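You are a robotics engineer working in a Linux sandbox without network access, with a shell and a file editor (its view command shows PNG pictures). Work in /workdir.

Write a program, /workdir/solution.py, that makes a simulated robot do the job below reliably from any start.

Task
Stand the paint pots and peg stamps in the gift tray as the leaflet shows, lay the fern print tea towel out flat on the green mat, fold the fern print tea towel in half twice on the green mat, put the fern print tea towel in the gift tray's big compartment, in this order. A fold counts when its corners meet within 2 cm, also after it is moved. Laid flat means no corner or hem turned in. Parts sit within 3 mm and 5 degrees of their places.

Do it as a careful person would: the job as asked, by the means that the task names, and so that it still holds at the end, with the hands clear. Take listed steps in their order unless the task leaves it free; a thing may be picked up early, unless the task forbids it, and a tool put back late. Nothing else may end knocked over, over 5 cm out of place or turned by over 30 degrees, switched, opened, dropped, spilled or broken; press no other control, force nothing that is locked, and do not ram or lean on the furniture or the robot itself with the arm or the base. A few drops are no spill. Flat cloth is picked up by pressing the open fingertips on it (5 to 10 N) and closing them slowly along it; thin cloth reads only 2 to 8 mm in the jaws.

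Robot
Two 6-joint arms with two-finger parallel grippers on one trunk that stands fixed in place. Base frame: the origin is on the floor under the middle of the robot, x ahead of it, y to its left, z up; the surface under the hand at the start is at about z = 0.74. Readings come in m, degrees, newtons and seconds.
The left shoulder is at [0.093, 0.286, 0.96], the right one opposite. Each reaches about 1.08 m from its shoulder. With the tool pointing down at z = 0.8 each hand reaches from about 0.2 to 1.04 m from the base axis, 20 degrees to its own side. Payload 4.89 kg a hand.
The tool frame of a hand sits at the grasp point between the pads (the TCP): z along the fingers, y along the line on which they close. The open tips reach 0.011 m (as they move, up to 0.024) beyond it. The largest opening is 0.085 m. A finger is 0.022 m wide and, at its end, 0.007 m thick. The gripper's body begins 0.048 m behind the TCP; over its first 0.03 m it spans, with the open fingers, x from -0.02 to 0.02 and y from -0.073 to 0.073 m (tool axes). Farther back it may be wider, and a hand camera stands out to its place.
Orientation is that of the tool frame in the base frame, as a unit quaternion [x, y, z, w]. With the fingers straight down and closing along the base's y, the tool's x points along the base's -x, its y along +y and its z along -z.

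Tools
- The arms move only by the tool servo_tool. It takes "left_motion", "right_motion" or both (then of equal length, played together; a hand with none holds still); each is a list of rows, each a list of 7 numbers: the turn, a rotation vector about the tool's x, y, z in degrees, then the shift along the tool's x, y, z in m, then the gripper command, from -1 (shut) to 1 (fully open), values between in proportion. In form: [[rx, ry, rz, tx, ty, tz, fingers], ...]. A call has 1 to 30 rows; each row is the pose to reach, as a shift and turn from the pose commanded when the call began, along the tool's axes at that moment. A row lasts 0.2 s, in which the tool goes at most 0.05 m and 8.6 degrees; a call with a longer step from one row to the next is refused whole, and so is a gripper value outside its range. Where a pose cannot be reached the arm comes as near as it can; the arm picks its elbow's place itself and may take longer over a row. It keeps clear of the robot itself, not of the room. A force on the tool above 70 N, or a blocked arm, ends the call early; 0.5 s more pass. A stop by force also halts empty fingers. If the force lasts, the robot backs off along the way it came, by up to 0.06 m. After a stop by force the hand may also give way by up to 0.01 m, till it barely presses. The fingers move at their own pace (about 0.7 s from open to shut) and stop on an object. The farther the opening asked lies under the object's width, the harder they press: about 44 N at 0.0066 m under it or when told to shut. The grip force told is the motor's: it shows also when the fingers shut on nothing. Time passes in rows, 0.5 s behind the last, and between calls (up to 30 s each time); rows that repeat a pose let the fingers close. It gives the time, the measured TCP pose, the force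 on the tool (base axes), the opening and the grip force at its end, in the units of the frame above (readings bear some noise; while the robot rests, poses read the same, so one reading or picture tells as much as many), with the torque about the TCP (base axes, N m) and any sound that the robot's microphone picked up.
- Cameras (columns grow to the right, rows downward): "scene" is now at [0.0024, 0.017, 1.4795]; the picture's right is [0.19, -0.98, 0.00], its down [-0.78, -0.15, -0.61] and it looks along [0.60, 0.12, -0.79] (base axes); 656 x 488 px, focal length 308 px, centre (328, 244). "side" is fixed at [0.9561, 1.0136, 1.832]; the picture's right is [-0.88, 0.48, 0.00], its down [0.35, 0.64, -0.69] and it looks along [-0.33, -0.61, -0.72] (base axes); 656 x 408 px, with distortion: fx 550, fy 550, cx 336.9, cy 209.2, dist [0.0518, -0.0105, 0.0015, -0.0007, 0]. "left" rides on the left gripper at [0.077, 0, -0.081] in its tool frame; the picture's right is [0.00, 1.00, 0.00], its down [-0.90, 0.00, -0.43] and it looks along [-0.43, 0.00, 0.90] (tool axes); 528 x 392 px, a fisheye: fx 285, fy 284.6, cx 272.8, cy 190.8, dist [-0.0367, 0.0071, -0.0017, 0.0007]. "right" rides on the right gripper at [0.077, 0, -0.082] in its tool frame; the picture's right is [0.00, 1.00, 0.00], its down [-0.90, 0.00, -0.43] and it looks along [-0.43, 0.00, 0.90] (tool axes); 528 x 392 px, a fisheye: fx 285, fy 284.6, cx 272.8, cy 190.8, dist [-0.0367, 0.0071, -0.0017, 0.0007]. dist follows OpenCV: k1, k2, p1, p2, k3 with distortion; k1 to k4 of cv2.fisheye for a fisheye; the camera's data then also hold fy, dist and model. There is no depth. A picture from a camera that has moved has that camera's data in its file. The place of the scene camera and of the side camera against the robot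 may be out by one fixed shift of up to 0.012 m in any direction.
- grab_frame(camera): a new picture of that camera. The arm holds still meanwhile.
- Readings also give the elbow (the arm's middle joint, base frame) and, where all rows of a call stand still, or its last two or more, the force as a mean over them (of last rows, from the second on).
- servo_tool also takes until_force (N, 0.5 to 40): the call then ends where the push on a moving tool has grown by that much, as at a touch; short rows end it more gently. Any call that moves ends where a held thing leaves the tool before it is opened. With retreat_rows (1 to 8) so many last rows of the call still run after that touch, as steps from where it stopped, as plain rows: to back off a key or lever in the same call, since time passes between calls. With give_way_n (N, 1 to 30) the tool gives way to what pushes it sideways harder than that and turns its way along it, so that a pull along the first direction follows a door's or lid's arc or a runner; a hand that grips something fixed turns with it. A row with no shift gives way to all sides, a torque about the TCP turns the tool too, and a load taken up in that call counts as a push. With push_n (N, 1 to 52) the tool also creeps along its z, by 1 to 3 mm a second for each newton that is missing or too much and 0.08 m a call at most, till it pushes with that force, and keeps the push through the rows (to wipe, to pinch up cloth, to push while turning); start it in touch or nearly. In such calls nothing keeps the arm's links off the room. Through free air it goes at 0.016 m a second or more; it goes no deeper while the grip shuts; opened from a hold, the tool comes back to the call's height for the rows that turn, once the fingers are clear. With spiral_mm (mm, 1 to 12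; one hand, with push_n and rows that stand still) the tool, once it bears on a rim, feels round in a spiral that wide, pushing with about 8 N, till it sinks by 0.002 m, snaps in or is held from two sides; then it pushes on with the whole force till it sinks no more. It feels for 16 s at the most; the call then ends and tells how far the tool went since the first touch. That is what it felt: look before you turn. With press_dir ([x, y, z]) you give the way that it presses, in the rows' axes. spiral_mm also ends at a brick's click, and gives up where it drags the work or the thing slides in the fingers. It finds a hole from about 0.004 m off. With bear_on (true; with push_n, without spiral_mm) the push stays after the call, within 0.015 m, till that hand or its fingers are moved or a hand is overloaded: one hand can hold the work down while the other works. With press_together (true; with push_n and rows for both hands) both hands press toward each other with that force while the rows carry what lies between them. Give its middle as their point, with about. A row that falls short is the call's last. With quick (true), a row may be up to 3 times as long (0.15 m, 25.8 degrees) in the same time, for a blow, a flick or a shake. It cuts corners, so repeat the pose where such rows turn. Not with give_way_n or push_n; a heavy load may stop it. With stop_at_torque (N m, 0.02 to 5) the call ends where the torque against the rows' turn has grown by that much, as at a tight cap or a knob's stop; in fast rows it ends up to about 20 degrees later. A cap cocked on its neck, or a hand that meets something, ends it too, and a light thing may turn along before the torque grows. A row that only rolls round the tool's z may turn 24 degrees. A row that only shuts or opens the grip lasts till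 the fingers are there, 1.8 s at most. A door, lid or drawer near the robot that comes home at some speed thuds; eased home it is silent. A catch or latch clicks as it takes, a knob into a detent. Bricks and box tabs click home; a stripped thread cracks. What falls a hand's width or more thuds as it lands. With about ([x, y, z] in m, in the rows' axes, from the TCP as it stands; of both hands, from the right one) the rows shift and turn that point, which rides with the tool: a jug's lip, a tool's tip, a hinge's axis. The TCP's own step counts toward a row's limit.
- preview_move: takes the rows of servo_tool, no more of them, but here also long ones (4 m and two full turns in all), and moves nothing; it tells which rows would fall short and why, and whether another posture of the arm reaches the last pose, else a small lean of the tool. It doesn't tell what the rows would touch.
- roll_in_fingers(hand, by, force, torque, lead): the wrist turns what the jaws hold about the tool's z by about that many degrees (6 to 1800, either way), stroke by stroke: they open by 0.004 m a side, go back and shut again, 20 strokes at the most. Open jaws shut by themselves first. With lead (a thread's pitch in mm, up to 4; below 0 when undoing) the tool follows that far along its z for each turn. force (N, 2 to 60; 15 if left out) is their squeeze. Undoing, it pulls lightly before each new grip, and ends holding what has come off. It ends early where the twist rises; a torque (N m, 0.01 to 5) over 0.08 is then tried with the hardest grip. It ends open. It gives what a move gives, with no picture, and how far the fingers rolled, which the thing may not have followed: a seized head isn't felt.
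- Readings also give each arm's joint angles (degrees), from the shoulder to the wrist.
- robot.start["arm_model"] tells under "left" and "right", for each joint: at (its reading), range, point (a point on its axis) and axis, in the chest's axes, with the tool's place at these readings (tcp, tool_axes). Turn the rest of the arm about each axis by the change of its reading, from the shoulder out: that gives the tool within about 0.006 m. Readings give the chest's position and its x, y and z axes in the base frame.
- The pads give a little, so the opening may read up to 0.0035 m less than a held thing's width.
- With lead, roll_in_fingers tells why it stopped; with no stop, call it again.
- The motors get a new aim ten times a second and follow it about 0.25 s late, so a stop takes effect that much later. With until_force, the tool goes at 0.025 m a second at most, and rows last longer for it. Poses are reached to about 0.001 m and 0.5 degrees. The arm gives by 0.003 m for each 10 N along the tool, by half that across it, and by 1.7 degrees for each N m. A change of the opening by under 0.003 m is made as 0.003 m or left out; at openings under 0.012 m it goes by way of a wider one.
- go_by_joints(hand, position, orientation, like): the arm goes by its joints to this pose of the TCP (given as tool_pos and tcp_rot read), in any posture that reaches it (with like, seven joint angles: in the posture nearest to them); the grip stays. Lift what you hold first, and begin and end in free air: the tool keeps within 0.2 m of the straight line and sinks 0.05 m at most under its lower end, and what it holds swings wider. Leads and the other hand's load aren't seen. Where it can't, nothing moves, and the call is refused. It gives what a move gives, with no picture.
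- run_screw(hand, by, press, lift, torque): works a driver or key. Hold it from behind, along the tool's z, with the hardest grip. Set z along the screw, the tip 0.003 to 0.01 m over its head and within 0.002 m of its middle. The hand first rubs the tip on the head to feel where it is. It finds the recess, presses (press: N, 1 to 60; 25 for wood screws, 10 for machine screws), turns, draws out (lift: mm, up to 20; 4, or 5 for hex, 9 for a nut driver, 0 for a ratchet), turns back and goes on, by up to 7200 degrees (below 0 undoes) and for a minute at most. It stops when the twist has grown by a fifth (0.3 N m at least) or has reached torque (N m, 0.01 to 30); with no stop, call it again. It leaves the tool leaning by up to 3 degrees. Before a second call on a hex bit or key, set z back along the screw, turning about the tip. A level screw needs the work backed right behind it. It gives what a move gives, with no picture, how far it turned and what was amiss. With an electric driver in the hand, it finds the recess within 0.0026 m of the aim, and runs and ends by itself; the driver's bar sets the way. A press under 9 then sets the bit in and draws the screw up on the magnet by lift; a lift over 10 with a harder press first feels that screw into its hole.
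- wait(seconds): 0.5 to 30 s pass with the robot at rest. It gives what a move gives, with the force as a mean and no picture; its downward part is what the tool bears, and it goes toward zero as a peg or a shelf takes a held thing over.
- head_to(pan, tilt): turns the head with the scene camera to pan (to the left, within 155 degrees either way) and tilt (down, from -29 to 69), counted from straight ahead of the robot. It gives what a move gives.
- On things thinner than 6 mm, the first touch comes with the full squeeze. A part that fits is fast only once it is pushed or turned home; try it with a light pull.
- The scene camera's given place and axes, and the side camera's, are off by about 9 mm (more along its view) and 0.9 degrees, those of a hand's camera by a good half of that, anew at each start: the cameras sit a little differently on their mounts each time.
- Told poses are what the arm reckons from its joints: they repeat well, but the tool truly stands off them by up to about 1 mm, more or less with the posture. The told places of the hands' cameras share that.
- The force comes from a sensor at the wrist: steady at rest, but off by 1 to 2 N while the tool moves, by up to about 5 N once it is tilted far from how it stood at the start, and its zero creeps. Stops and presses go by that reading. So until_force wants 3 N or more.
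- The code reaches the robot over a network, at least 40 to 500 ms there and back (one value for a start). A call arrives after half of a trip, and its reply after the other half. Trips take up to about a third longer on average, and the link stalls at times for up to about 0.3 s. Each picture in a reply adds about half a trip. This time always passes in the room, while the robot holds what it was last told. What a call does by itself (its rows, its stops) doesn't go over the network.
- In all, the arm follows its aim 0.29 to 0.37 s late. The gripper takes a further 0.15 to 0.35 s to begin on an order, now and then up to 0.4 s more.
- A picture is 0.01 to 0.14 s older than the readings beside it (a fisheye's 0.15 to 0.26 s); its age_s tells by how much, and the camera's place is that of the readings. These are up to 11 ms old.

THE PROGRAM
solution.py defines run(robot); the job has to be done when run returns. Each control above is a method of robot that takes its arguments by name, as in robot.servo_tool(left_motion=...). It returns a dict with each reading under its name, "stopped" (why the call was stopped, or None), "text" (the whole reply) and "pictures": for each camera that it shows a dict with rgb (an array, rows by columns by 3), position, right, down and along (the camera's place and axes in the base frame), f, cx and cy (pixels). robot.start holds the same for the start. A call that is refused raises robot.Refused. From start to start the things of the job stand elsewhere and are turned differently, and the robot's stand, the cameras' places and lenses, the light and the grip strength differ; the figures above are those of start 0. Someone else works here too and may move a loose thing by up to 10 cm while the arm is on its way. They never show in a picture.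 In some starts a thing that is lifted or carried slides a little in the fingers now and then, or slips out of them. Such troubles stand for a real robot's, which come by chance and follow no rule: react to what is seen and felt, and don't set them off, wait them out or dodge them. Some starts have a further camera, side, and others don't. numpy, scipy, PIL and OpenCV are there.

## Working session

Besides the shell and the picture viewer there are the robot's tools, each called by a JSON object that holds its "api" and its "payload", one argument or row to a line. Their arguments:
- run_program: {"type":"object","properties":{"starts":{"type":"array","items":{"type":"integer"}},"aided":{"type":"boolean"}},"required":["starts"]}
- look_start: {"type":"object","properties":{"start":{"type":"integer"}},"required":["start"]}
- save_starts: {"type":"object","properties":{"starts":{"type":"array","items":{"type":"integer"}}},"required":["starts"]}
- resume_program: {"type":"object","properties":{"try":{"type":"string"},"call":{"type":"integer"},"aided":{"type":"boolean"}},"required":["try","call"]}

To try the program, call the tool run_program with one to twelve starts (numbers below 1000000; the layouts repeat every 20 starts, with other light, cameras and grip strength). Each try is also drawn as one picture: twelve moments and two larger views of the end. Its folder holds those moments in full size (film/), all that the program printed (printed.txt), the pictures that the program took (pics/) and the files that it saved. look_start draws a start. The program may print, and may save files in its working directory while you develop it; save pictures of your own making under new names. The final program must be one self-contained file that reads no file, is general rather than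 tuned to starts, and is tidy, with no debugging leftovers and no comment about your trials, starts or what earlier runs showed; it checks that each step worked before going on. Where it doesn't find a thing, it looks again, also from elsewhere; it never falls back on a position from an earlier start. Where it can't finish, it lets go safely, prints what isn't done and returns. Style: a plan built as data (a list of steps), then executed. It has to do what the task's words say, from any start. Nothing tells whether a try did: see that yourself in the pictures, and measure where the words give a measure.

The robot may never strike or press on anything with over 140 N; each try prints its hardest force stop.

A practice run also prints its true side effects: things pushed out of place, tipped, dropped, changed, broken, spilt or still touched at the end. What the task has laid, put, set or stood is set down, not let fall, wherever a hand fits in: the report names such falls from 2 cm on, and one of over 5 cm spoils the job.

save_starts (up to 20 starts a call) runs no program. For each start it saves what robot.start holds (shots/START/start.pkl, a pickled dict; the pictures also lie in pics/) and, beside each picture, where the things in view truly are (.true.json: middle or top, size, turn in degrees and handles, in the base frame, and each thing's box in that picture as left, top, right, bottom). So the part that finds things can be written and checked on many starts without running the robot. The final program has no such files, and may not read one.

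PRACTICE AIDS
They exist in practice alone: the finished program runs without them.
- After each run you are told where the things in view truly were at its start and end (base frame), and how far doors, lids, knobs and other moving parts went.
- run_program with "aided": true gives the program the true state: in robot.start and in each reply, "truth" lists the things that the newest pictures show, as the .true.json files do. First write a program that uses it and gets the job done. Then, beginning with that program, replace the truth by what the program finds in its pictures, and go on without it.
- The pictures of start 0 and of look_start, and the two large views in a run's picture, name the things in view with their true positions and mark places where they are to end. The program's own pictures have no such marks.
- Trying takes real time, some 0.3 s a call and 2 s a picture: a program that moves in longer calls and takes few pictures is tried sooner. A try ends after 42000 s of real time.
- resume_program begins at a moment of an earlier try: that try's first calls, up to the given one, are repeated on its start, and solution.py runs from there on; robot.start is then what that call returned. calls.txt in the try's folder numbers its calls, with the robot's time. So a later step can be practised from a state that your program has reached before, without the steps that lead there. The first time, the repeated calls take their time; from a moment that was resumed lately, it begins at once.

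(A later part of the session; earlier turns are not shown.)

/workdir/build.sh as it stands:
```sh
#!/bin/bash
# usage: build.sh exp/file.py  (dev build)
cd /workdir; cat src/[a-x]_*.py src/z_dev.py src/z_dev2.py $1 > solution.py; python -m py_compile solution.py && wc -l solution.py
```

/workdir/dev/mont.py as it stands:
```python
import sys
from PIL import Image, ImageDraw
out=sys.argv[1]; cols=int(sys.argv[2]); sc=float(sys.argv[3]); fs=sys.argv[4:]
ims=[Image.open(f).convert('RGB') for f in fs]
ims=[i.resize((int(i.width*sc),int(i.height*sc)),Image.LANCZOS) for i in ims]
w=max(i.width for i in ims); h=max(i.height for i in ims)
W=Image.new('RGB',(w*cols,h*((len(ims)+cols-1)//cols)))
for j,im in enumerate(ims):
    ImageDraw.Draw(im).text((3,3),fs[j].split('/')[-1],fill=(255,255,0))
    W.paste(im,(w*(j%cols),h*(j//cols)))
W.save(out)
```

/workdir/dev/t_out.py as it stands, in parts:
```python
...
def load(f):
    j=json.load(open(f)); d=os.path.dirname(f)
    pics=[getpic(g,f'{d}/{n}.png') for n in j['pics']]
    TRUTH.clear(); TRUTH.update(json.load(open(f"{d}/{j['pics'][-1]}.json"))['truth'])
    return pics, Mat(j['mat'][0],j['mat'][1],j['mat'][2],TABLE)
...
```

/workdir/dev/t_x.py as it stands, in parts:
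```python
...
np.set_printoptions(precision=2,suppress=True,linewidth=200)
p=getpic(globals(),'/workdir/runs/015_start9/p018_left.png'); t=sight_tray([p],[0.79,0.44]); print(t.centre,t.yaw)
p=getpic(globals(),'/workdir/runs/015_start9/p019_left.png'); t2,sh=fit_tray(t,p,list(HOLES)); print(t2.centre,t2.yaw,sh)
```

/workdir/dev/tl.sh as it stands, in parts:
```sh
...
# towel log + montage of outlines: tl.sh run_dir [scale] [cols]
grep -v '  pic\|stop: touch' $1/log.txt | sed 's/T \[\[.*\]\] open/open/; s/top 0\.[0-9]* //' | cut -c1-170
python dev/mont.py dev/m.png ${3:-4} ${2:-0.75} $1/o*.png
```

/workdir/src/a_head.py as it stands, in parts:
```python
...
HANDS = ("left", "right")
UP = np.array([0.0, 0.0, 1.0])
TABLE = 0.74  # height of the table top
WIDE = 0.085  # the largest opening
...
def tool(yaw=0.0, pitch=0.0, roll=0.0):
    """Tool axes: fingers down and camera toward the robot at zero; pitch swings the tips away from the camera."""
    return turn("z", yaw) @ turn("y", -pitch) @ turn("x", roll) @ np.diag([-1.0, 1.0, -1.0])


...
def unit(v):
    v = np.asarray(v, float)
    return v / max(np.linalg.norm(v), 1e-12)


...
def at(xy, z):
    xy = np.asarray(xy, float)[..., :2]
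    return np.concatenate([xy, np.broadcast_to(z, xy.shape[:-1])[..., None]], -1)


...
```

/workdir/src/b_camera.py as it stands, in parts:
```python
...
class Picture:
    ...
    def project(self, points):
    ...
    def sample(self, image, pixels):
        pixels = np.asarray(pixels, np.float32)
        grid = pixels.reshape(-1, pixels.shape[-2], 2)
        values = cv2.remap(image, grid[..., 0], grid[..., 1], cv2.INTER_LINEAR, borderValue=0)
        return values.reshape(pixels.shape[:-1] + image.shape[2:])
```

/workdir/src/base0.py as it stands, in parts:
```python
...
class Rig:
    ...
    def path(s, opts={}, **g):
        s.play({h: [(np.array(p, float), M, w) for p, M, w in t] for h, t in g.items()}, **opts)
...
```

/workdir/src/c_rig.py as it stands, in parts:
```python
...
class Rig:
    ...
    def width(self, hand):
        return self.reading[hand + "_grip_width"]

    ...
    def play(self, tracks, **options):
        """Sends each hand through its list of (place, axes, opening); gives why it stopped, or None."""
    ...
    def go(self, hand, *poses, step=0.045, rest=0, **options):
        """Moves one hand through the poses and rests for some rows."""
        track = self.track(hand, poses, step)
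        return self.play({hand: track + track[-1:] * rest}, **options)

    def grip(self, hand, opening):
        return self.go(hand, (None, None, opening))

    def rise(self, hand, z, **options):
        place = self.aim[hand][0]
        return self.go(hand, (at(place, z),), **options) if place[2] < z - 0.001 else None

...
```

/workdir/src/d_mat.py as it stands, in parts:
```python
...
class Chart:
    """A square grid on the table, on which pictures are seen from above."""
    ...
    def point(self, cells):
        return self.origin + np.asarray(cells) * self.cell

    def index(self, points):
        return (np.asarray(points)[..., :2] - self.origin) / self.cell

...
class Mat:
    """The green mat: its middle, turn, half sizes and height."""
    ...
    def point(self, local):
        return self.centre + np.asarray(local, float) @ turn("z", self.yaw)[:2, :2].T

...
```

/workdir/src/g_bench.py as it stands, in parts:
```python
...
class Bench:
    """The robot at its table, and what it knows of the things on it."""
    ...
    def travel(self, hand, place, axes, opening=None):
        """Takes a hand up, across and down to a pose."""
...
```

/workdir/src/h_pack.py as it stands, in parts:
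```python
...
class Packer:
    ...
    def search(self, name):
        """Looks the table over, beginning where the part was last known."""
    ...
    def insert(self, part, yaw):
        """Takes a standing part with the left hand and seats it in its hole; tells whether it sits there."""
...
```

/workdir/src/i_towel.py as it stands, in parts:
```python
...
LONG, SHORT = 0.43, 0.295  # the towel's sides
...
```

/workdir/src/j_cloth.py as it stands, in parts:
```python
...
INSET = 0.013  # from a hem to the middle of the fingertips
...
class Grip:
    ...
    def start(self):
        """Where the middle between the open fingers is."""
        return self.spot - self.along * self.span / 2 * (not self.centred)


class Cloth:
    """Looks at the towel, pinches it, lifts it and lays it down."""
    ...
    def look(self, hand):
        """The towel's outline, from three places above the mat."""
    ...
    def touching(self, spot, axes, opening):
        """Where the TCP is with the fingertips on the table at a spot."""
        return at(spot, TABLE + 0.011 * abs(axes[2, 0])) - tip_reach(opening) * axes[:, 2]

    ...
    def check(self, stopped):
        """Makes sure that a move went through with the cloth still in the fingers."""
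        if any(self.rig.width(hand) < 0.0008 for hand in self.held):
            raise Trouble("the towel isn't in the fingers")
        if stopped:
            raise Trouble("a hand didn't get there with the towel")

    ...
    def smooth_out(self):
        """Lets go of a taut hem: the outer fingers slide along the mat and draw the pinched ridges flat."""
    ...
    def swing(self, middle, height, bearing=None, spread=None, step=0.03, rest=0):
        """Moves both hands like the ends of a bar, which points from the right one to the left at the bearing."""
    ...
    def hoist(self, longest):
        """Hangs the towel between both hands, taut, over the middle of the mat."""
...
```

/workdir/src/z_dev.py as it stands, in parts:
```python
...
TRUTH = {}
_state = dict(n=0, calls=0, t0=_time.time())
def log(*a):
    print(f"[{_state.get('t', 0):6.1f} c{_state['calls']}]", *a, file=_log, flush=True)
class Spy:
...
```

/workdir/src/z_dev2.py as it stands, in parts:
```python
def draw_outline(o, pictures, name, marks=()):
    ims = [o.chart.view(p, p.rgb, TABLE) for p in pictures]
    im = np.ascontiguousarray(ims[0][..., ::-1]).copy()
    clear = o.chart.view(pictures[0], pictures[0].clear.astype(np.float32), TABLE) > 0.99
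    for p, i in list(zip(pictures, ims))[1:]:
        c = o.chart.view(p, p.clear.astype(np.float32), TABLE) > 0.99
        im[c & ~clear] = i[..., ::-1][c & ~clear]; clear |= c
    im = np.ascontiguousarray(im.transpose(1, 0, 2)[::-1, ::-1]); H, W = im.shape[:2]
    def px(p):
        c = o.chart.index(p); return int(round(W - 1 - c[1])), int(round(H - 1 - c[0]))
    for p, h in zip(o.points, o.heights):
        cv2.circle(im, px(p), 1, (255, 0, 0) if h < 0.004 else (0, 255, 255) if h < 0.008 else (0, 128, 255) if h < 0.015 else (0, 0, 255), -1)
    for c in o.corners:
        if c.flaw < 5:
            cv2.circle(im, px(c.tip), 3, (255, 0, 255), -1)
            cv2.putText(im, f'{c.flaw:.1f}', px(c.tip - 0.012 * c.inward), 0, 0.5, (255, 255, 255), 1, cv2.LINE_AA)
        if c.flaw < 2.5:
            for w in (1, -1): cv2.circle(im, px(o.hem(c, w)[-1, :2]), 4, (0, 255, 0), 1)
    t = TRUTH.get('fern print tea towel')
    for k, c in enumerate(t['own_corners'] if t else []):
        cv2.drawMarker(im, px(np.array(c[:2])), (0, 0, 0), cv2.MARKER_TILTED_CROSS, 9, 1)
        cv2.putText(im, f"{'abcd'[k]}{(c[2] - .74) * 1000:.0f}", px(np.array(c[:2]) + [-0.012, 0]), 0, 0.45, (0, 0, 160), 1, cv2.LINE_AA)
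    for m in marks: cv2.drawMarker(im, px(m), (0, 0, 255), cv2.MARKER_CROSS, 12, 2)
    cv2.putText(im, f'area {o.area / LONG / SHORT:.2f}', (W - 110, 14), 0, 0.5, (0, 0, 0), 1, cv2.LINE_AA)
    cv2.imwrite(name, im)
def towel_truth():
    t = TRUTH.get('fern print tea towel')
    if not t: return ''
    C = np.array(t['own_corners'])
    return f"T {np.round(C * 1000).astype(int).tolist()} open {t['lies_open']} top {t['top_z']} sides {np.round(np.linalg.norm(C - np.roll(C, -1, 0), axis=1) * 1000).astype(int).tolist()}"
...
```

View /workdir/dev/m.png

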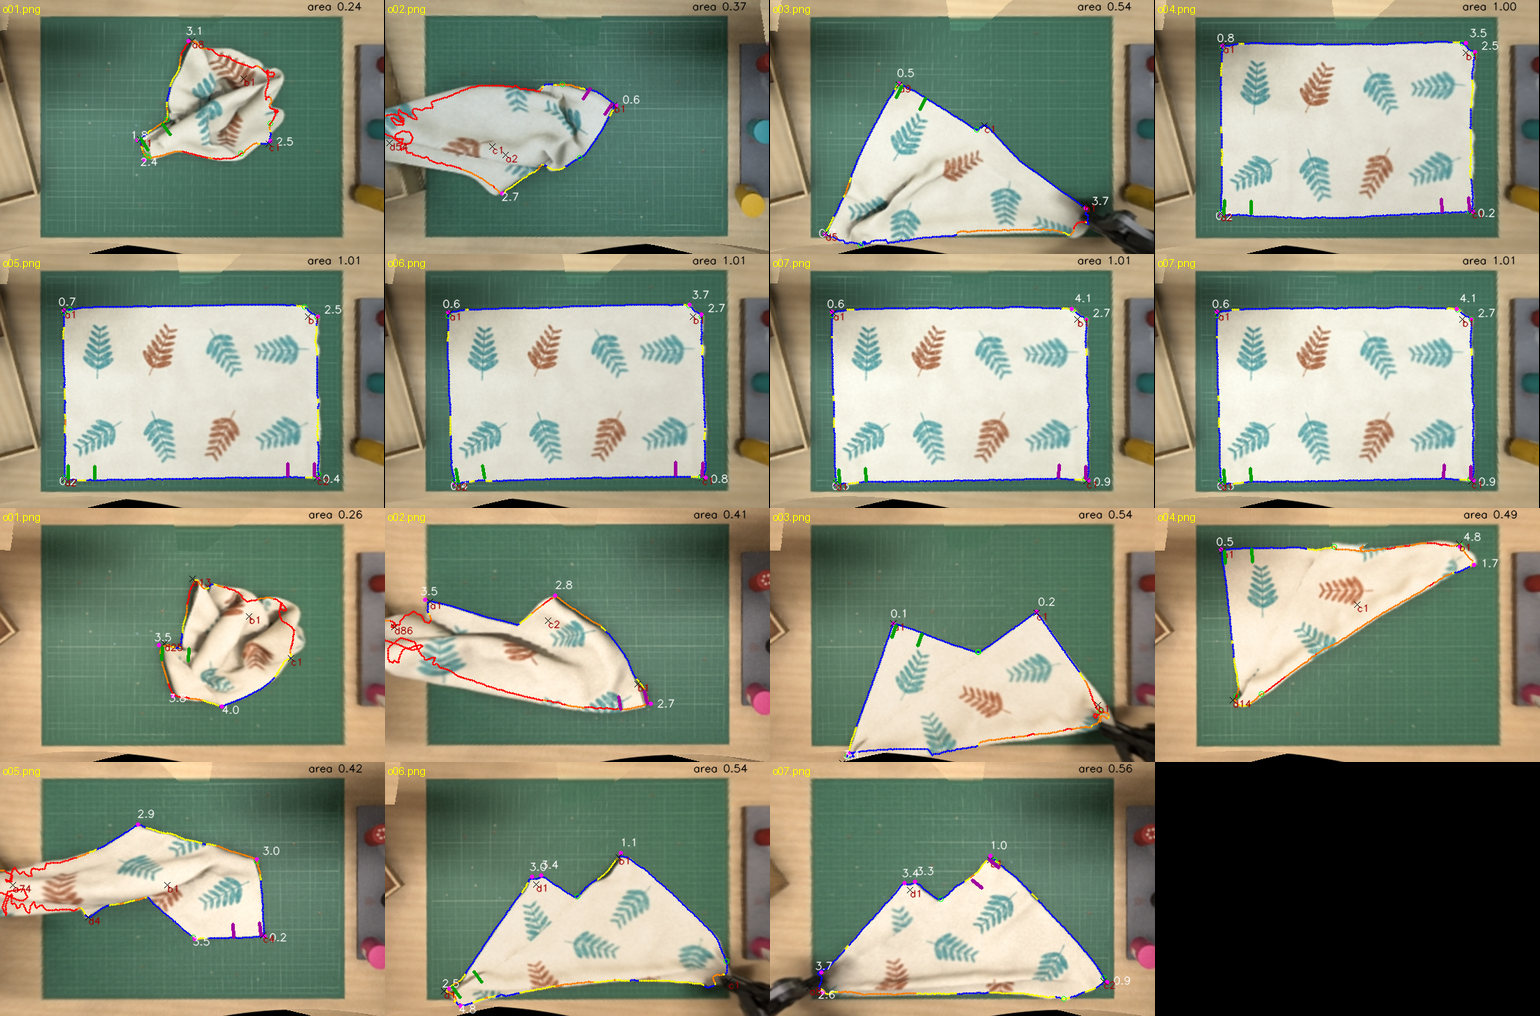

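```bash
cd /workdir && cat dev/lib.py dev/common.py dev/t_out.py; cat src/b_camera.py; sed -n 1,60p src/d_mat.py
```

```text
import sys, json, glob, pickle, time
sys.path.insert(0,'/workdir/dev')
from PIL import Image
def load_src(names, g):
    for n in names: exec(compile(open(f'/workdir/src/{n}.py').read(), n, 'exec'), g)
import numpy as np
def raw(f):
    c=json.load(open(f.replace('.png','.json'))); c['rgb']=np.array(Image.open(f).convert('RGB')); return c
def getpic(g,f,mount=None,bal=None):
    d=raw(f); p=g['Picture'](d,mount if mount is not None else (np.array(d['mount']) if 'mount' in d else None),bal if bal is not None else (np.array(d['balance']) if 'balance' in d else None))
    if 'tcp' in d: p.hide_gripper(np.array(d['tcp']),np.array(d['tcp_axes']),d['width'])
    return p
import pickle, json, numpy as np
def start(i): return pickle.load(open(f'/workdir/shots/{i}/start.pkl','rb'))
def truth(i):
    th={}
    for c in ['scene','left','right','side']:
        try:
            for t in json.load(open(f'/workdir/shots/{i}/pics/000_{c}.true.json'))['things']: th[t['name']]=t
        except Exception as e: pass
    return th
import cv2
def project(cam, P):
    P=np.asarray(P,float); d=P-np.asarray(cam['position'])
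    x=d@np.asarray(cam['right']); y=d@np.asarray(cam['down']); z=d@np.asarray(cam['along'])
    fx=cam['f']; fy=cam.get('fy',fx); m=cam.get('model')
    if m=='fisheye':
        r=np.hypot(x,y); th=np.arctan2(r,z); k=cam['dist']; t2=th*th
        td=th*(1+t2*(k[0]+t2*(k[1]+t2*(k[2]+t2*k[3])))); s=td/np.maximum(r,1e-12)
        a,b=x*s,y*s
    else:
        a,b=x/z,y/z
        if m=='radial':
            k1,k2,p1,p2,k3=cam['dist']; r2=a*a+b*b; g=1+r2*(k1+r2*(k2+r2*k3))
            a,b=a*g+2*p1*a*b+p2*(r2+2*a*a), b*g+p1*(r2+2*b*b)+2*p2*a*b
    return np.stack([fx*a+cam['cx'],fy*b+cam['cy']],-1)
def loadpic(f):
    from PIL import Image
    c=json.load(open(f.replace('.png','.json'))); c={k:(np.array(v) if isinstance(v,list) else v) for k,v in c.items()}; c['rgb']=np.array(Image.open(f).convert('RGB')); return c
def plane_view(cam,o,u,v,w,h):
    jj,ii=np.meshgrid(np.arange(w),np.arange(h))
    P=np.asarray(o)+jj[...,None]*np.asarray(u)+ii[...,None]*np.asarray(v)
    px=project(cam,P).astype(np.float32)
    return cv2.remap(cam['rgb'],px[...,0],px[...,1],cv2.INTER_CUBIC)
# re-draws outlines offline: t_out.py runs/X/o01.json ... -> dev/o/*.png
import sys, os; sys.path.insert(0,'/workdir/dev')
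from lib import *
g=globals(); load_src(['a_head','b_camera','c_rig','d_mat','i_towel'],g)
src=open('/workdir/src/z_dev2.py').read(); TRUTH={}
exec(src[:src.index('def towel_truth')])
def load(f):
    j=json.load(open(f)); d=os.path.dirname(f)
    pics=[getpic(g,f'{d}/{n}.png') for n in j['pics']]
    TRUTH.clear(); TRUTH.update(json.load(open(f"{d}/{j['pics'][-1]}.json"))['truth'])
    return pics, Mat(j['mat'][0],j['mat'][1],j['mat'][2],TABLE)
if __name__=='__main__':
    os.makedirs('/workdir/dev/o',exist_ok=True)
    for f in glob.glob('/workdir/dev/o/*'): os.remove(f)
    for k,f in enumerate(sys.argv[1:]):
        f=f.replace('.png','.json'); pics,mat=load(f); t=time.time(); o=Outline(pics,mat)
        draw_outline(o,pics,f"/workdir/dev/o/{k:02d}_{f.split('/')[-2]}_{f.split('/')[-1][:3]}.png")
# ---------------------------------------------------------------- pictures

class Picture:
    """A picture with its camera model; mount corrects the told place (shift, turn; camera axes)."""

    def __init__(self, data, mount=None, balance=None):
        self.rgb = np.ascontiguousarray(data["rgb"][..., :3], np.uint8)
        self.told = np.array(data["position"], float), np.array([data["right"], data["down"], data["along"]], float).T
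        self.focal = np.array([data["f"], data.get("fy", data["f"])], float)
        self.centre = np.array([data["cx"], data["cy"]], float)
        self.fisheye = np.array(data["dist"], float) if data.get("model") == "fisheye" else None
        self.clear = np.ones(self.rgb.shape[:2], bool)
        self.balance = np.ones(3) if balance is None else balance
        self.remount(np.zeros(6) if mount is None else mount)

    def hide_gripper(self, tcp, axes, width):
        """Marks the pixels that the camera's own gripper covers."""
        gap, tip = width / 2, tip_reach(width)
        blocks = [[(0.02, y, z) for y in (-0.014, 0.014) for z in (-0.048, -0.075)]]
        for side in (-1, 1):
            pad = [(x, side * y, z) for x in (-0.012, 0.012) for y, z in
                   ((gap - 0.001, tip + 0.001), (gap + 0.009, tip + 0.001), (gap - 0.001, tip - 0.04), (gap + 0.017, tip - 0.04))]
            link = [(x, side * y, z) for x in (-0.018, 0.018) for y, z in
                    ((gap + 0.002, tip - 0.04), (gap + 0.028, tip - 0.04), (0.008, -0.075), (0.07, -0.075))]
            blocks += [pad, link]
        hidden = np.zeros(self.clear.shape, np.uint8)
        for block in blocks:
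            cv2.fillConvexPoly(hidden, cv2.convexHull(self.project(tcp + np.array(block) @ axes.T).astype(np.int32)), 1)
        rows, columns = np.indices(hidden.shape)
        self.clear = (cv2.dilate(hidden, np.ones((5, 5))) == 0) & (np.hypot(columns - self.centre[0], rows - self.centre[1]) < 295)

    def remount(self, mount):
        place, axes = self.told
        self.place = place + axes @ mount[:3]
        self.axes = axes @ Rotation.from_rotvec(mount[3:]).as_matrix()

    def bend(self, angle):
        k, square = self.fisheye, angle * angle
        return 1 + square * (k[0] + square * (k[1] + square * (k[2] + square * k[3])))

    def project(self, points):
        local = (np.asarray(points, float) - self.place) @ self.axes
        if self.fisheye is None:
            scale = 1 / np.maximum(local[..., 2], 1e-6)
        else:
            radius = np.maximum(np.hypot(local[..., 0], local[..., 1]), 1e-9)
            angle = np.minimum(np.arctan2(radius, local[..., 2]), 1.5)
            scale = angle * self.bend(angle) / radius
        return local[..., :2] * scale[..., None] * self.focal + self.centre

    def rays(self, pixels):
        flat = (np.asarray(pixels, float) - self.centre) / self.focal
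        depth = np.ones(flat.shape[:-1])
        if self.fisheye is not None:
            angle = radius = np.maximum(np.linalg.norm(flat, axis=-1), 1e-9)
            for _ in range(6):
                angle = radius / self.bend(angle)
            flat, depth = flat * (np.sin(angle) / radius)[..., None], np.cos(angle)
        return np.concatenate([flat, depth[..., None]], -1) @ self.axes.T

    def on_plane(self, pixels, z):
        """Where the pixels' rays meet the level plane at height z."""
        rays = self.rays(pixels)
        return self.place[:2] + rays[..., :2] * ((z - self.place[2]) / np.minimum(rays[..., 2], -1e-3))[..., None]

    def sample(self, image, pixels):
        pixels = np.asarray(pixels, np.float32)
        grid = pixels.reshape(-1, pixels.shape[-2], 2)
        values = cv2.remap(image, grid[..., 0], grid[..., 1], cv2.INTER_LINEAR, borderValue=0)
        return values.reshape(pixels.shape[:-1] + image.shape[2:])


# ---------------------------------------------------------------- the mat, and the hand cameras' true mounts

MAT_TINT = np.array([0.66, 1.0, 0.79])  # red, green and blue of the mat in white light


@functools.lru_cache(maxsize=8)
def blurred(picture, sigma):
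    return cv2.GaussianBlur(picture.rgb.astype(np.float32), (0, 0), sigma)


def smooth(picture, sigma=0.8):
    return blurred(picture, sigma) * picture.balance.astype(np.float32)


def is_mat(colour):
    red, green, blue = np.moveaxis(colour, -1, 0)
    return (green > 25) & (red < 0.86 * green) & (red > 0.42 * green) & (blue < 0.97 * green) & (blue > 0.62 * green)


def is_wood(colour):
    red, green, blue = np.moveaxis(colour, -1, 0)
    return (green > 50) & (red > 1.03 * green) & (red < 1.35 * green) & (blue < 0.88 * green) & (blue > 0.55 * green)


class Chart:
    """A square grid on the table, on which pictures are seen from above."""

    def __init__(self, centre, half, cell):
        self.cell = cell
        self.origin = np.asarray(centre, float)[:2] - half
        columns, rows = np.ceil(2 * np.broadcast_to(half, 2) / cell).astype(int)
        self.points = self.point(np.stack(np.meshgrid(np.arange(columns), np.arange(rows)), -1))

    def point(self, cells):
        return self.origin + np.asarray(cells) * self.cell

    def index(self, points):
        return (np.asarray(points)[..., :2] - self.origin) / self.cell

    def view(self, picture, image, z):
        return picture.sample(image, picture.project(at(self.points, z)))

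    def lookup(self, image, points):
        column, row = np.moveaxis(np.round(self.index(points)).astype(int), -1, 0)
        return image[np.clip(row, 0, image.shape[0] - 1), np.clip(column, 0, image.shape[1] - 1)]


def disc(radius):
    return cv2.getStructuringElement(cv2.MORPH_ELLIPSE, (2 * int(round(radius)) + 1,) * 2)


def opened(mask, radius):
    return cv2.morphologyEx(mask.astype(np.uint8), cv2.MORPH_OPEN, disc(radius)) > 0


def closed(mask, radius):
    return cv2.morphologyEx(mask.astype(np.uint8), cv2.MORPH_CLOSE, disc(radius)) > 0


def largest(mask):
```

```bash
cd /workdir && cat > dev/t_zoom.py <<'E'
# t_zoom.py corner_letter o.json... : zoom on a true corner in the three views
import sys; sys.path.insert(0,'/workdir/dev')
from t_out import *
rows=[]
for a in sys.argv[1:]:
    f,k=a.split(':'); pics,mat=load(f); c=np.array(TRUTH['fern print tea towel']['own_corners']['abcd'.index(k)])
    ch=Chart(c[:2],0.04,0.0004); ims=[]
    for p in pics:
        im=np.ascontiguousarray(p.sample(p.rgb,p.project(at(ch.points,TABLE)))[...,::-1].transpose(1,0,2)[::-1,::-1]); cv2.drawMarker(im,(100,100),(0,0,255),cv2.MARKER_CROSS,8,1); ims.append(im[:200,:200])
    cv2.putText(ims[0],f.split('/')[-2][4:]+f[-9:-5]+k,(2,12),0,0.45,(0,255,255),1)
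    rows.append(np.vstack(ims))
cv2.imwrite('/workdir/dev/m.png',np.hstack(rows))
E
python dev/t_zoom.py runs/021_start4/o04.json:b runs/021_start4/o07.json:b runs/021_start0/o05.json:b runs/021_start0/o06.json:b runs/021_start0/o07.json:b runs/021_start0/o07.json:d runs/021_start7/o07.json:d
for s in 8 17 18; do grep -v '  pic\|stop: touch' runs/021_start$s/log.txt | sed 's/T \[\[.*\]\] open/open/; s/top 0\.[0-9]* //' | cut -c1-170 | grep -v 'touch  \|trail\|smooth\|mat '; echo; done;  python dev/mont.py dev/m1.png 5 0.55 runs/021_start{8,17,18}/o*.png
```

```text
[  24.2 c19] o01 area 0.31 [0.4, 5.0, 6.8, 7.5] [211. 252.] open 0.31 sides [123, 121, 217, 200]
[  42.9 c23] pinch left [697.5 -10.8] yaw 51 tilt 0 w 0.0027 took 19
[  59.2 c31] o02 area 0.39 [1.2, 1.9, 5.0, 5.0] [497. 154.] open 0.37 sides [292, 158, 307, 189]
[  73.0 c35] pinch right [ 740.2 -134.4] yaw -40 tilt 0 w 0.0027 took 14
[  83.1 c38] stretch 0.389 -> 0.499 of 0.500 {'left': (0.0027, -3.3), 'right': (0.0027, 3.9)}
[  83.1 c38] lay (1, 0.282, -0.012)
[ 103.6 c51] o03 area 0.53 [0.2, 0.2, 4.5, 4.6] [448. 248.] open 0.55 sides [360, 202, 345, 239]
[ 117.0 c55] pinch left [777.   -1.5] yaw -28 tilt 0 w 0.0027 took 13
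[ 125.9 c59] stretch 0.303 -> 0.346 of 0.500 {'left': (0.0027, -0.8), 'right': (0.0027, 1.0)}
[ 125.9 c59] lay (-1, 0.282, -0.012)
[ 151.8 c74] o04 area 0.94 [0.5, 0.6, 1.6, 3.1] [444. 284.] open 0.92 sides [417, 224, 433, 255]
[ 170.6 c78] pinch left [908. 139.] yaw 5 tilt 0 w 0.0027 took 19
[ 188.3 c86] o05 area 0.46 [1.6, 2.9, 4.9, 7.5] [188. 506.] open 0.44 sides [288, 177, 235, 236]
[ 202.8 c90] pinch right [ 682.8 -139.8] yaw 25 tilt 0 w 0.0024 took 14
[ 213.6 c94] stretch 0.396 -> 0.488 of 0.500 {'left': (0.0027, -2.2), 'right': (0.0024, 3.1)}
[ 213.6 c94] lay (1, 0.282, -0.012)
[ 234.3 c107] o06 area 0.50 [0.7, 1.9, 3.1, 4.0] [212. 502.] open 0.49 sides [367, 230, 386, 238]
[ 243.6 c111] pinch left [774.1  34.3] yaw -33 tilt 0 w 0.0027 took 9
[ 252.1 c115] stretch 0.330 -> 0.367 of 0.500 {'left': (0.0027, -1.3), 'right': (0.0024, 2.0)}
[ 252.1 c115] lay (-1, 0.282, -0.012)
[ 278.3 c130] o07 area 0.53 [0.7, 1.1, 3.2, 3.8] [298. 431.] open 0.53 sides [299, 223, 427, 296]
[ 293.5 c134] pinch left [673.  164.1] yaw -89 tilt 0 w 0.0027 took 15

[  25.9 c19] o01 area 0.32 [1.0, 1.5, 3.5, 4.4] [255. 220.] open 0.31 sides [122, 155, 177, 159]
[  39.5 c24] pinch right [ 653.  -109.6] yaw 35 tilt 0 w 0.0027 took 10
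[  57.1 c32] o02 area 0.39 [1.1, 1.9, 2.3, 2.4] [177. 467.] open 0.32 sides [239, 170, 240, 146]
[  67.4 c36] pinch left [666.3  99.1] yaw -7 tilt 0 w 0.0047 took 10
[  78.2 c40] stretch 0.319 -> 0.407 of 0.500 {'left': (0.002, -2.7), 'right': (0.0023, 2.3)}
[  78.2 c40] lay (1, 0.282, -0.012)
[  88.0 c44]    stop: stopped in row 4 (right hand): the force on the tool passed its limit at 72 N (the readings are from after the stop)  ([0.5862, 0.273, 0.7782], [0.2
[  88.0 c44]    CHECK a hand didn't get there with the towel {'right': (0.0023, [589.0, -131.0, 795.0]), 'left': (0.002, [586.0, 273.0, 778.0])} stopped in row 4 (right h
[  88.0 c44] lay TROUBLE a hand didn't get there with the towel
[  88.0 c44] put_down ()
[ 101.9 c55] o03 area 0.52 [0.6, 4.0, 4.2, 5.1] [274. 438.] open 0.52 sides [420, 287, 297, 275]
[ 120.1 c60] pinch right [801.   5.] yaw 33 tilt 0 w 0.0027 took 14
[ 137.0 c68] o04 area 0.47 [1.6, 3.2, 3.5, 3.6] [477. 199.] open 0.44 sides [214, 212, 223, 219]
[ 147.1 c72] pinch left [757.2 144.5] yaw 32 tilt 0 w 0.0027 took 10
[ 158.8 c76] stretch 0.361 -> 0.473 of 0.500 {'left': (0.0027, -2.4), 'right': (0.0027, 1.8)}
[ 158.8 c76] lay (1, 0.282, -0.012)
[ 179.1 c89] o05 area 0.55 [0.6, 2.1, 2.7, 3.5] [487. 218.] open 0.54 sides [412, 224, 370, 205]
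[ 188.9 c93] pinch right [696.7  10.9] yaw 35 tilt 0 w 0.0023 took 10
[ 198.2 c97] stretch 0.305 -> 0.357 of 0.500 {'left': (0.0027, -2.4), 'right': (0.0023, 2.1)}
[ 198.2 c97] lay (-1, 0.282, -0.012)
[ 225.3 c112] o06 area 0.41 [0.9, 1.0, 2.0, 2.5] [427. 247.] open 0.42 sides [261, 231, 406, 190]
[ 243.9 c117] pinch right [ 856.  -109.2] yaw -1 tilt 0 w 0.0027 took 14
[ 262.5 c125] o07 area 0.39 [2.9, 3.8, 9.0, 9.6] [461. 168.] open 0.38 sides [270, 192, 340, 152]
[ 272.5 c129] pinch left [686.  149.7] yaw 38 tilt 0 w 0.0035 took 10
[ 284.0 c133] stretch 0.367 -> 0.474 of 0.500 {'left': (0.0035, -1.9), 'right': (0.0027, 2.1)}
[ 284.0 c133] lay (1, 0.282, -0.012)

[  24.0 c19] o01 area 0.26 [0.7, 2.2, 3.8, 6.8] [198. 221.] open 0.26 sides [118, 108, 227, 182]
[  41.9 c23] pinch left [640.5 -43.9] yaw 47 tilt 0 w 0.0027 took 18
[  58.5 c31] o02 area 0.41 [1.8, 5.4, 7.9, 10.8] [488. 153.] open 0.39 sides [286, 145, 319, 201]
[  76.7 c35] pinch right [ 698.7 -186.2] yaw -48 tilt 0 w 0.0027 took 18
[  87.7 c39] stretch 0.391 -> 0.493 of 0.500 {'left': (0.0027, -1.9), 'right': (0.0027, 2.3)}
[  87.7 c39] lay (1, 0.282, -0.012)
[ 107.6 c52] o03 area 0.53 [0.1, 0.3, 4.0, 5.4] [459. 244.] open 0.55 sides [369, 209, 381, 278]
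[ 121.0 c56] pinch left [680.5 -45.1] yaw -27 tilt 0 w 0.0027 took 13
[ 129.3 c60] stretch 0.310 -> 0.346 of 0.500 {'left': (0.0027, -1.0), 'right': (0.0027, 1.1)}
[ 129.3 c60] lay (-1, 0.282, -0.012)
[ 155.4 c75] o04 area 0.95 [0.7, 0.7, 3.0, 3.5] [286. 439.] open 0.93 sides [419, 236, 413, 281]
[ 168.2 c80] pinch right [ 556.7 -249.8] yaw 3 tilt 0 w 0.0044 took 8
[ 184.9 c88] o05 area 0.43 [3.5, 5.1, 7.5, 7.6] [145. 525.] open 0.39 sides [377, 111, 278, 191]
[ 199.3 c92] pinch left [625.3  47.8] yaw -76 tilt 0 w 0.0024 took 14
[ 208.0 c95] stretch 0.416 -> 0.500 of 0.500 {'left': (0.0024, -2.4), 'right': (0.0044, 2.8)}
[ 208.0 c95] lay (1, 0.282, -0.012)
[ 228.0 c108] o06 area 0.56 [1.6, 2.1, 2.3, 4.9] [509. 226.] open 0.56 sides [406, 250, 352, 265]
[ 250.3 c112] pinch right [ 681.1 -128.5] yaw 34 tilt 0 w 0.0027 took 22
[ 258.8 c116] stretch 0.324 -> 0.365 of 0.500 {'left': (0.0024, -0.3), 'right': (0.0027, 0.5)}
[ 258.8 c116] lay (-1, 0.282, -0.012)
[ 287.1 c131] o07 area 0.96 [0.3, 0.7, 2.8, 2.8] [439. 289.] open 0.94 sides [420, 249, 417, 268]
[ 305.8 c135] pinch left [813.5  71.6] yaw 1 tilt 0 w 0.0027 took 19
```

View /workdir/dev/m.png

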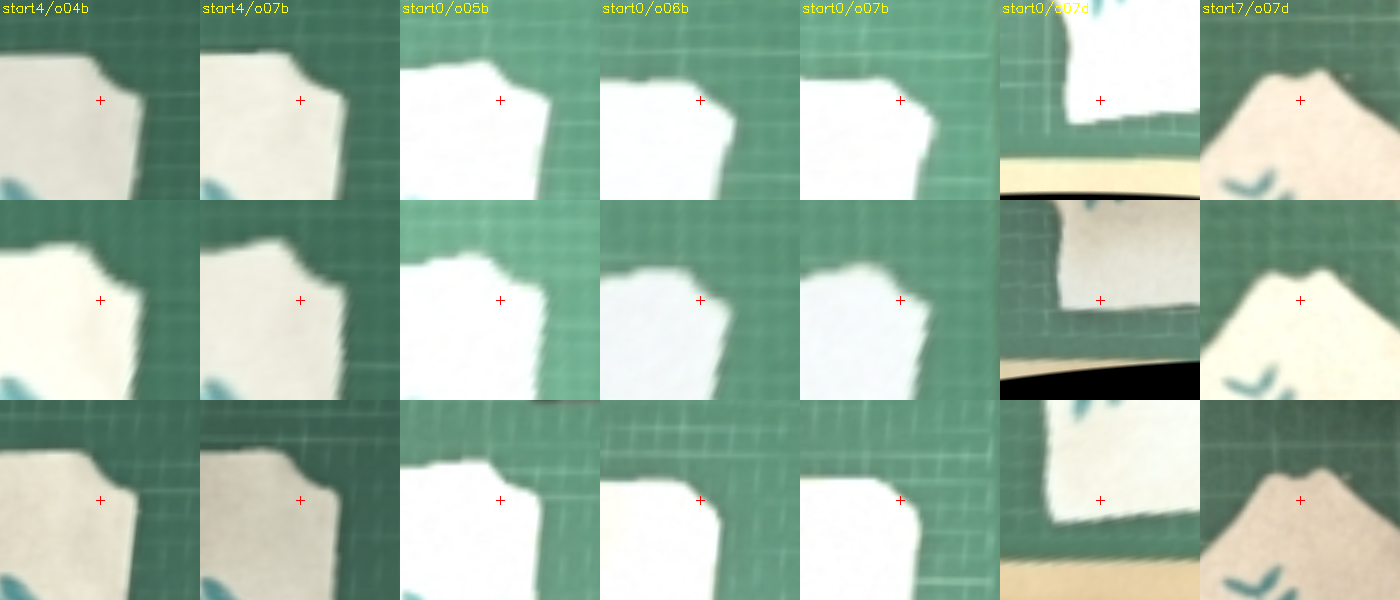

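View /workdir/dev/m1.png

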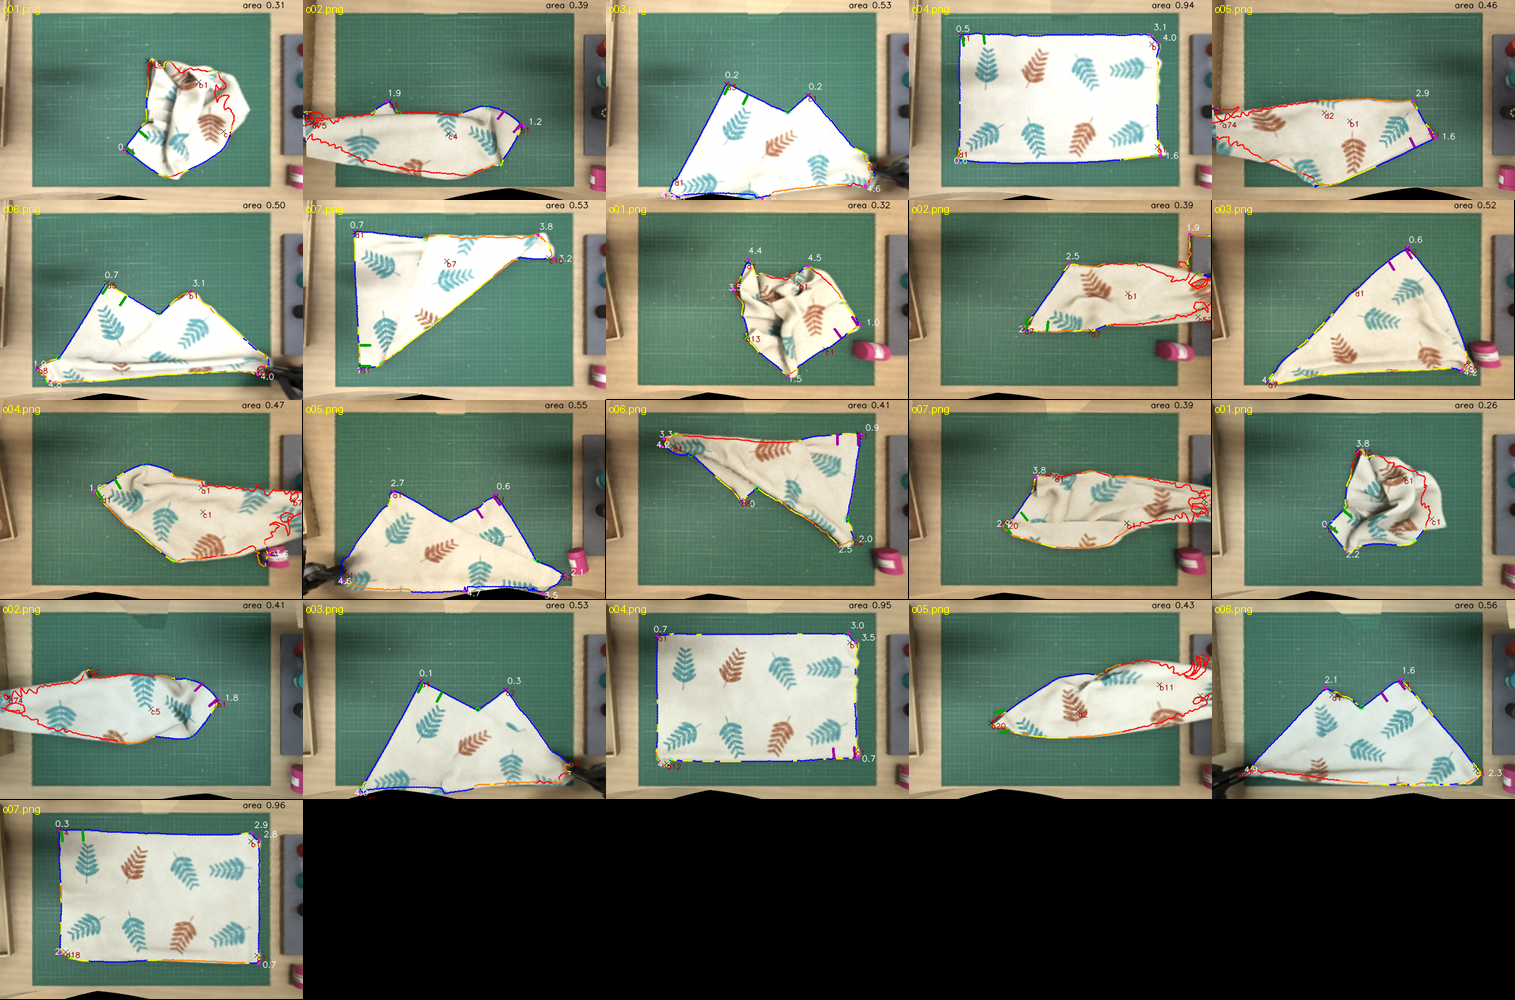

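```bash
cd /workdir && sed -n '1,3p;54,58p' runs/021_start7/calls.txt | cut -c1-200; ls runs/021_start7 | head -20; cat exp/e5.py | head -40; python - <<'E'
import pickle
s=pickle.load(open('shots/0/start.pkl','rb')); print(s.keys()); print(s['arm_model']['left'])
s2=pickle.load(open('shots/7/start.pkl','rb')); print(s2['arm_model']['left'], s2['chest position'])
E
```

```text
1 2.2 s servo_tool
2 2.4 s grab_frame
3 2.8 s grab_frame
54 108.2 s servo_tool
55 109.5 s servo_tool
56 114.4 s servo_tool
57 116.5 s servo_tool
58 119.3 s servo_tool
calls.txt
film
film.png
log.txt
o01.json
o01.png
o02.json
o02.png
o03.json
o03.png
o04.json
o04.png
o05.json
o05.png
o06.json
o06.png
o07.json
o07.png
p001_left.json
p001_left.png
def run(robot):
    r = Rig(robot)
    r.w['left'] = 0.0
    r.move(left=([0.42, 0.26, 0.775],))
    C = r.towel('right')
    r.pinch1('right', C[0][:2] + 0.028 * np.array([-0.82, -0.57]), tool(35), 0.035, rows=7)
    r.towel('right')
    r.move(left=([0.50, 0.25, 0.9], tool(20)),right=([0.54, 0.05, 0.9], tool(0)), step=0.03)
    r.move(left=([0.66, 0.195, 1.12], tool(0)), right=([0.66, -0.055, 1.12], tool(-45)), step=0.03)
    r.towel('scene')
    for k in range(1, 7):
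        r.move(left=([0.66, 0.195+0.005*k, 1.12],), right=([0.66, -0.055-0.005*k, 1.12],), rows=3)
        if abs(r.last['left_wrist_force'][1] - r.last['right_wrist_force'][1]) > 5: break
    r.towel('scene')
    yl, yr = r.cmd['left'][0][1] - 0.004, r.cmd['right'][0][1] + 0.004
    r.move(left=([0.77, yl, 1.09],), right=([0.77, yr, 1.09],), step=0.03)
    r.towel('scene')
    r.move(left=([0.49, yl, 0.80],), right=([0.49, yr, 0.80],), step=0.03)
    r.move(left=([0.44, yl, 0.772],), right=([0.44, yr, 0.772],), step=0.02)
    r.towel('left', 'right')
    r.move(right=(None, None, 0.04), left=(None, None, 0.04))
    r.move(right=([0.44, yr - 0.01, 0.85],), left=([0.44, yl + 0.01, 0.85],), step=0.03)
    r.move(right=([0.60, 0.07, 1.0], tool(0, -20), 0.085), left=([0.45, 0.42, 0.95],))
    r.towel('right', 'scene')
dict_keys(['stopped', 'text', 't', 'left_tool_pos', 'left_tcp_rot', 'left_wrist_force', 'left_wrist_torque', 'left_grip_width', 'left_finger_force', 'left_joint angles', 'left_elbow', 'right_tool_pos', 'right_tcp_rot', 'right_wrist_force', 'right_wrist_torque', 'right_grip_width', 'right_finger_force', 'right_joint angles', 'right_elbow', 'chest position', 'chest axes', 'head pan, tilt', 'pictures', 'arm_model'])
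{'at': [-13.97, -15.02, 0.0, 111.03, 95.93, 89.93, -13.85], 'range': [[-170.0, 170.0], [-95.0, 112.0], [0.0, 0.0], [2.0, 164.0], [-66.0, 273.0], [-170.0, 170.0], [-175.0, 175.0]], 'point': [[0.06, 0.42, 0.0], [0.0933, 0.2861, 0.0], [0.0933, 0.2861, 0.0], [-0.0452, 0.3866, 0.4105], [0.3331, 0.4807, 0.3694], [0.3638, 0.3575, 0.3694], [0.4607, 0.3814, 0.2693]], 'axis': [[0.0, 0.0, -1.0], [-0.2413, 0.9704, 0.0], [0.0, 0.0, 0.0], [-0.2413, 0.9704, 0.0], [0.2413, -0.9704, 0.0], [0.9704, 0.2413, -0.0014], [0.001, 0.0015, 1.0]], 'slides': [False, False, False, False, False, False, False], 'tcp': [0.4605, 0.3812, 0.1273], 'tool_axes': [[-1.0, -0.002, 0.001], [-0.002, 1.0, -0.0015], [-0.001, -0.0015, -1.0]]}
{'at': [-19.36, 4.71, 0.0, 105.74, 110.38, 90.02, -19.37], 'range': [[-170.0, 170.0], [-95.0, 112.0], [0.0, 0.0], [2.0, 164.0], [-66.0, 273.0], [-170.0, 170.0], [-175.0, 175.0]], 'point': [[0.06, 0.42, 0.0], [0.1058, 0.2898, 0.0], [0.1058, 0.2898, 0.0], [0.0953, 0.425, 0.4236], [0.4418, 0.5467, 0.2866], [0.4839, 0.4269, 0.2866], [0.5781, 0.4601, 0.1865]], 'axis': [[0.0, 0.0, -1.0], [-0.3315, 0.9434, 0.0], [0.0, 0.0, 0.0], [-0.3315, 0.9434, 0.0], [0.3315, -0.9434, 0.0], [0.9434, 0.3315, -0.0012], [0.0013, 0.0001, 1.0]], 'slides': [False, False, False, False, False, False, False], 'tcp': [0.5779, 0.4601, 0.0445], 'tool_axes': [[-1.0, 0.0002, 0.0013], [0.0002, 1.0, -0.0001], [-0.0013, -0.0001, -1.0]]} [-0.0001, -0.0001, 0.9601]
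```

```bash
cd /workdir && cat > dev/mkres.py <<'E'
# mkres.py run:call ... -> exp/res.py (what a resumed program needs)
import sys, json, pickle, glob, re, os
R={}
old='/workdir/exp/res.json'
if os.path.exists(old): R=json.load(open(old))
for a in sys.argv[1:]:
    run,call=a.split(':'); d='/workdir/runs/'+run
    t=[l.split()[1] for l in open(d+'/calls.txt') if l.split()[0]==call][0]
    s=int(re.search(r'start(\d+)',run).group(1))
    st=pickle.load(open(f'/workdir/shots/{s%20}/start.pkl','rb'))
    o=json.load(open(sorted(glob.glob(d+'/o*.json'))[0]))
    m={h:json.load(open(sorted(glob.glob(d+f'/p*_{h}.json'))[-1])) for h in ('left','right')}
    R[t]=dict(name=a,mat=o['mat'],mount={h:m[h]['mount'] for h in m},balance={h:m[h]['balance'] for h in m},arm_model=st['arm_model'])
json.dump(R,open(old,'w'))
open('/workdir/exp/res.py','w').write('RES = '+repr(R)+'''
def resumed(robot):
    t = robot.start['t']; key = min(RES, key=lambda k: abs(float(k) - t)); R = RES[key]
    spy = Spy(robot); start = dict(robot.start)
    if 'left_tool_pos' not in start: start = dict(robot.wait(seconds=0.5))
    start['arm_model'] = R['arm_model']; spy.start = start
    bench = Bench(spy); rig = bench.rig; bench.mat = Mat(*R['mat'], TABLE); cloth = Cloth(bench)
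    for h in HANDS:
        rig.mount[h] = np.array(R['mount'][h]); rig.balance[h] = np.array(R['balance'][h])
        if rig.width(h) < 0.02: cloth.held.add(h); rig.opening[h] = 0.0
        else: rig.opening[h] = rig.width(h)
    log('resumed', R['name'], t, cloth.held)
    return R['name'], bench, rig, cloth
def snap(rig, cam='scene', note=''):
    rgb = rig.robot.grab_frame(camera=cam)['pictures'][cam]['rgb']; _state['s'] = _state.get('s', 0) + 1
    cv2.imwrite(f"s{_state['s']:02d}.png", np.ascontiguousarray(rgb[..., ::-1])); log(f"s{_state['s']:02d}", note, towel_truth())
''')
print({k:v['name'] for k,v in R.items()})
E
python dev/mkres.py 021_start7:56 021_start8:111 021_start4:75 021_start17:93
cat > exp/r1.py <<'E'

def shake(cloth, offsets):
    rig = cloth.rig
    tracks = {h: [(rig.aim[h][0] + np.array(o), rig.aim[h][1], 0.0) for o in offsets] for h in HANDS}
    cloth.check(rig.play(tracks, quick=True))

@guarded
def run(robot):
    name, bench, rig, cloth = resumed(robot)
    Z = [0, 0, 0]
    if name.startswith('021_start4'):
        def rub(hand, spots, push=5):
            axes = tool(0)
            bench.travel(hand, cloth.touching(spots[0], axes, 0) + 0.02 * UP, axes, 0.0)
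            rig.go(hand, (cloth.touching(spots[0], axes, 0) + 0.003 * UP,), step=0.005, until_force=4)
            rig.go(hand, (None,), rest=1, push_n=push)
            z = rig.aim[hand][0][2]
            rig.go(hand, *[(at(s, z),) for s in spots[1:]], step=0.008, push_n=push)
            rig.rise(hand, 0.85); rig.grip(hand, WIDE); snap(rig, hand, 'rub')
        snap(rig, 'left')
        C = np.array(TRUTH['fern print tea towel']['own_corners'])[:, :2]
        inw = unit(unit(C[0] - C[1]) + unit(C[2] - C[1])); tip = C[1] - 0.004 * inw
        rub('right', [tip, tip + 0.03 * inw])
        C2 = np.array(TRUTH['fern print tea towel']['own_corners'])[:, :2]
        rub('right', [tip + 0.025 * inw, tip - 0.012 * inw])
        cloth.look('right')
        return
    rig.robot.head_to(pan=0, tilt=35)
    cloth.hoist(0.5); snap(rig, note='hoisted')
    shake(cloth, [[0, 0, 0.1], [0, 0, 0.1], [0, 0, -0.04], [0, 0, -0.04]] * 3 + [Z] * 4); snap(rig, note='vertical')
    shake(cloth, [[-0.07, 0, 0], [-0.07, 0, 0], [0.07, 0, 0], [0.07, 0, 0]] * 3 + [Z] * 8); snap(rig, note='horizontal')
    shake(cloth, [[0, 0, 0.1], [0, 0, -0.04]] * 5 + [Z] * 4); snap(rig, note='fast vertical')
    depth = SHORT - INSET; mat = bench.mat
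    for ahead, height, step, rest in ((-0.27, 0.34, 0.03, 3), (-0.27, 0.25, 0.03, 0), (-0.14, 0.24, 0.025, 0), (0.085, 0.03, 0.025, 0), (0.13, 0.008, 0.015, 0)):
        cloth.swing(mat.point([ahead, 0]), height, step=step, rest=rest)
    snap(rig, note='laid')
    cloth.smooth_out(); cloth.look('left')
E
cat exp/res.py exp/r1.py > exp/_r.py; ./build.sh exp/_r.py
```

```text
{'114.4': '021_start7:56', '243.6': '021_start8:111', '139.2': '021_start4:75', '188.9': '021_start17:93'}
1753 solution.py
```

{"api": "resume_program", "payload": {
  "try": "021_start7",
  "call": 56,
  "aided": true
}}

```text
start 7: the program ran to its end; ended at 174 s after 29 calls; force stops 0; side effects: none; picture: runs/022_start7/film.png
truly, at the start (base frame, m): gift tray middle [0.734, 0.566, 0.754], turned 127.0 degrees; teal fabric paint pot middle [0.715, -0.302, 0.771], turned -99.0 degrees; yellow fabric paint pot middle [0.58, -0.334, 0.771], turned -135.0 degrees; pink fabric paint pot middle [0.577, -0.232, 0.771], turned -84.0 degrees; blue fabric paint pot middle [0.761, -0.367, 0.771], turned 17.0 degrees; green peg stamp middle [0.657, -0.354, 0.771], turned -16.0 degrees; red peg stamp middle [0.761, -0.235, 0.771], turned -138.0 degrees; black peg stamp middle [0.656, -0.263, 0.771], turned 1.0 degrees; fern print tea towel middle [0.668, 0.006, 0.758], its own corners [[0.771, 0.07, 0.753], [0.707, -0.028, 0.741], [0.635, -0.099, 0.741], [0.66, 0.118, 0.765]], 26% lying open; green mat top [0.675, 0.07, 0.74], turned -90.0 degrees; gift tray's big compartment top [0.782, 0.601, 0.745], turned 127.0 degrees; small parts board middle [0.685, -0.29, 0.744], turned -90.0 degrees
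truly, at the end (base frame, m): gift tray middle [0.734, 0.566, 0.754], turned 127.0 degrees; teal fabric paint pot middle [0.715, -0.302, 0.771], turned -99.0 degrees; yellow fabric paint pot middle [0.58, -0.334, 0.771], turned -135.0 degrees; pink fabric paint pot middle [0.577, -0.232, 0.771], turned -84.0 degrees; blue fabric paint pot middle [0.761, -0.367, 0.771], turned 17.0 degrees; green peg stamp middle [0.657, -0.354, 0.771], turned -16.0 degrees; red peg stamp middle [0.761, -0.235, 0.771], turned -138.0 degrees; black peg stamp middle [0.656, -0.263, 0.771], turned 1.0 degrees; fern print tea towel middle [0.74, 0.089, 0.747], its own corners [[0.822, 0.284, 0.741], [0.829, -0.134, 0.741], [0.741, 0.061, 0.741], [0.548, 0.254, 0.765]], 51% lying open; green mat top [0.675, 0.07, 0.74], turned -90.0 degrees; gift tray's big compartment top [0.782, 0.601, 0.745], turned 127.0 degrees; small parts board middle [0.685, -0.29, 0.744], turned -90.0 degrees; gift set leaflet middle [1.024, 0.077, 0.873], turned -95.0 degrees
t 173.4 real 600
```

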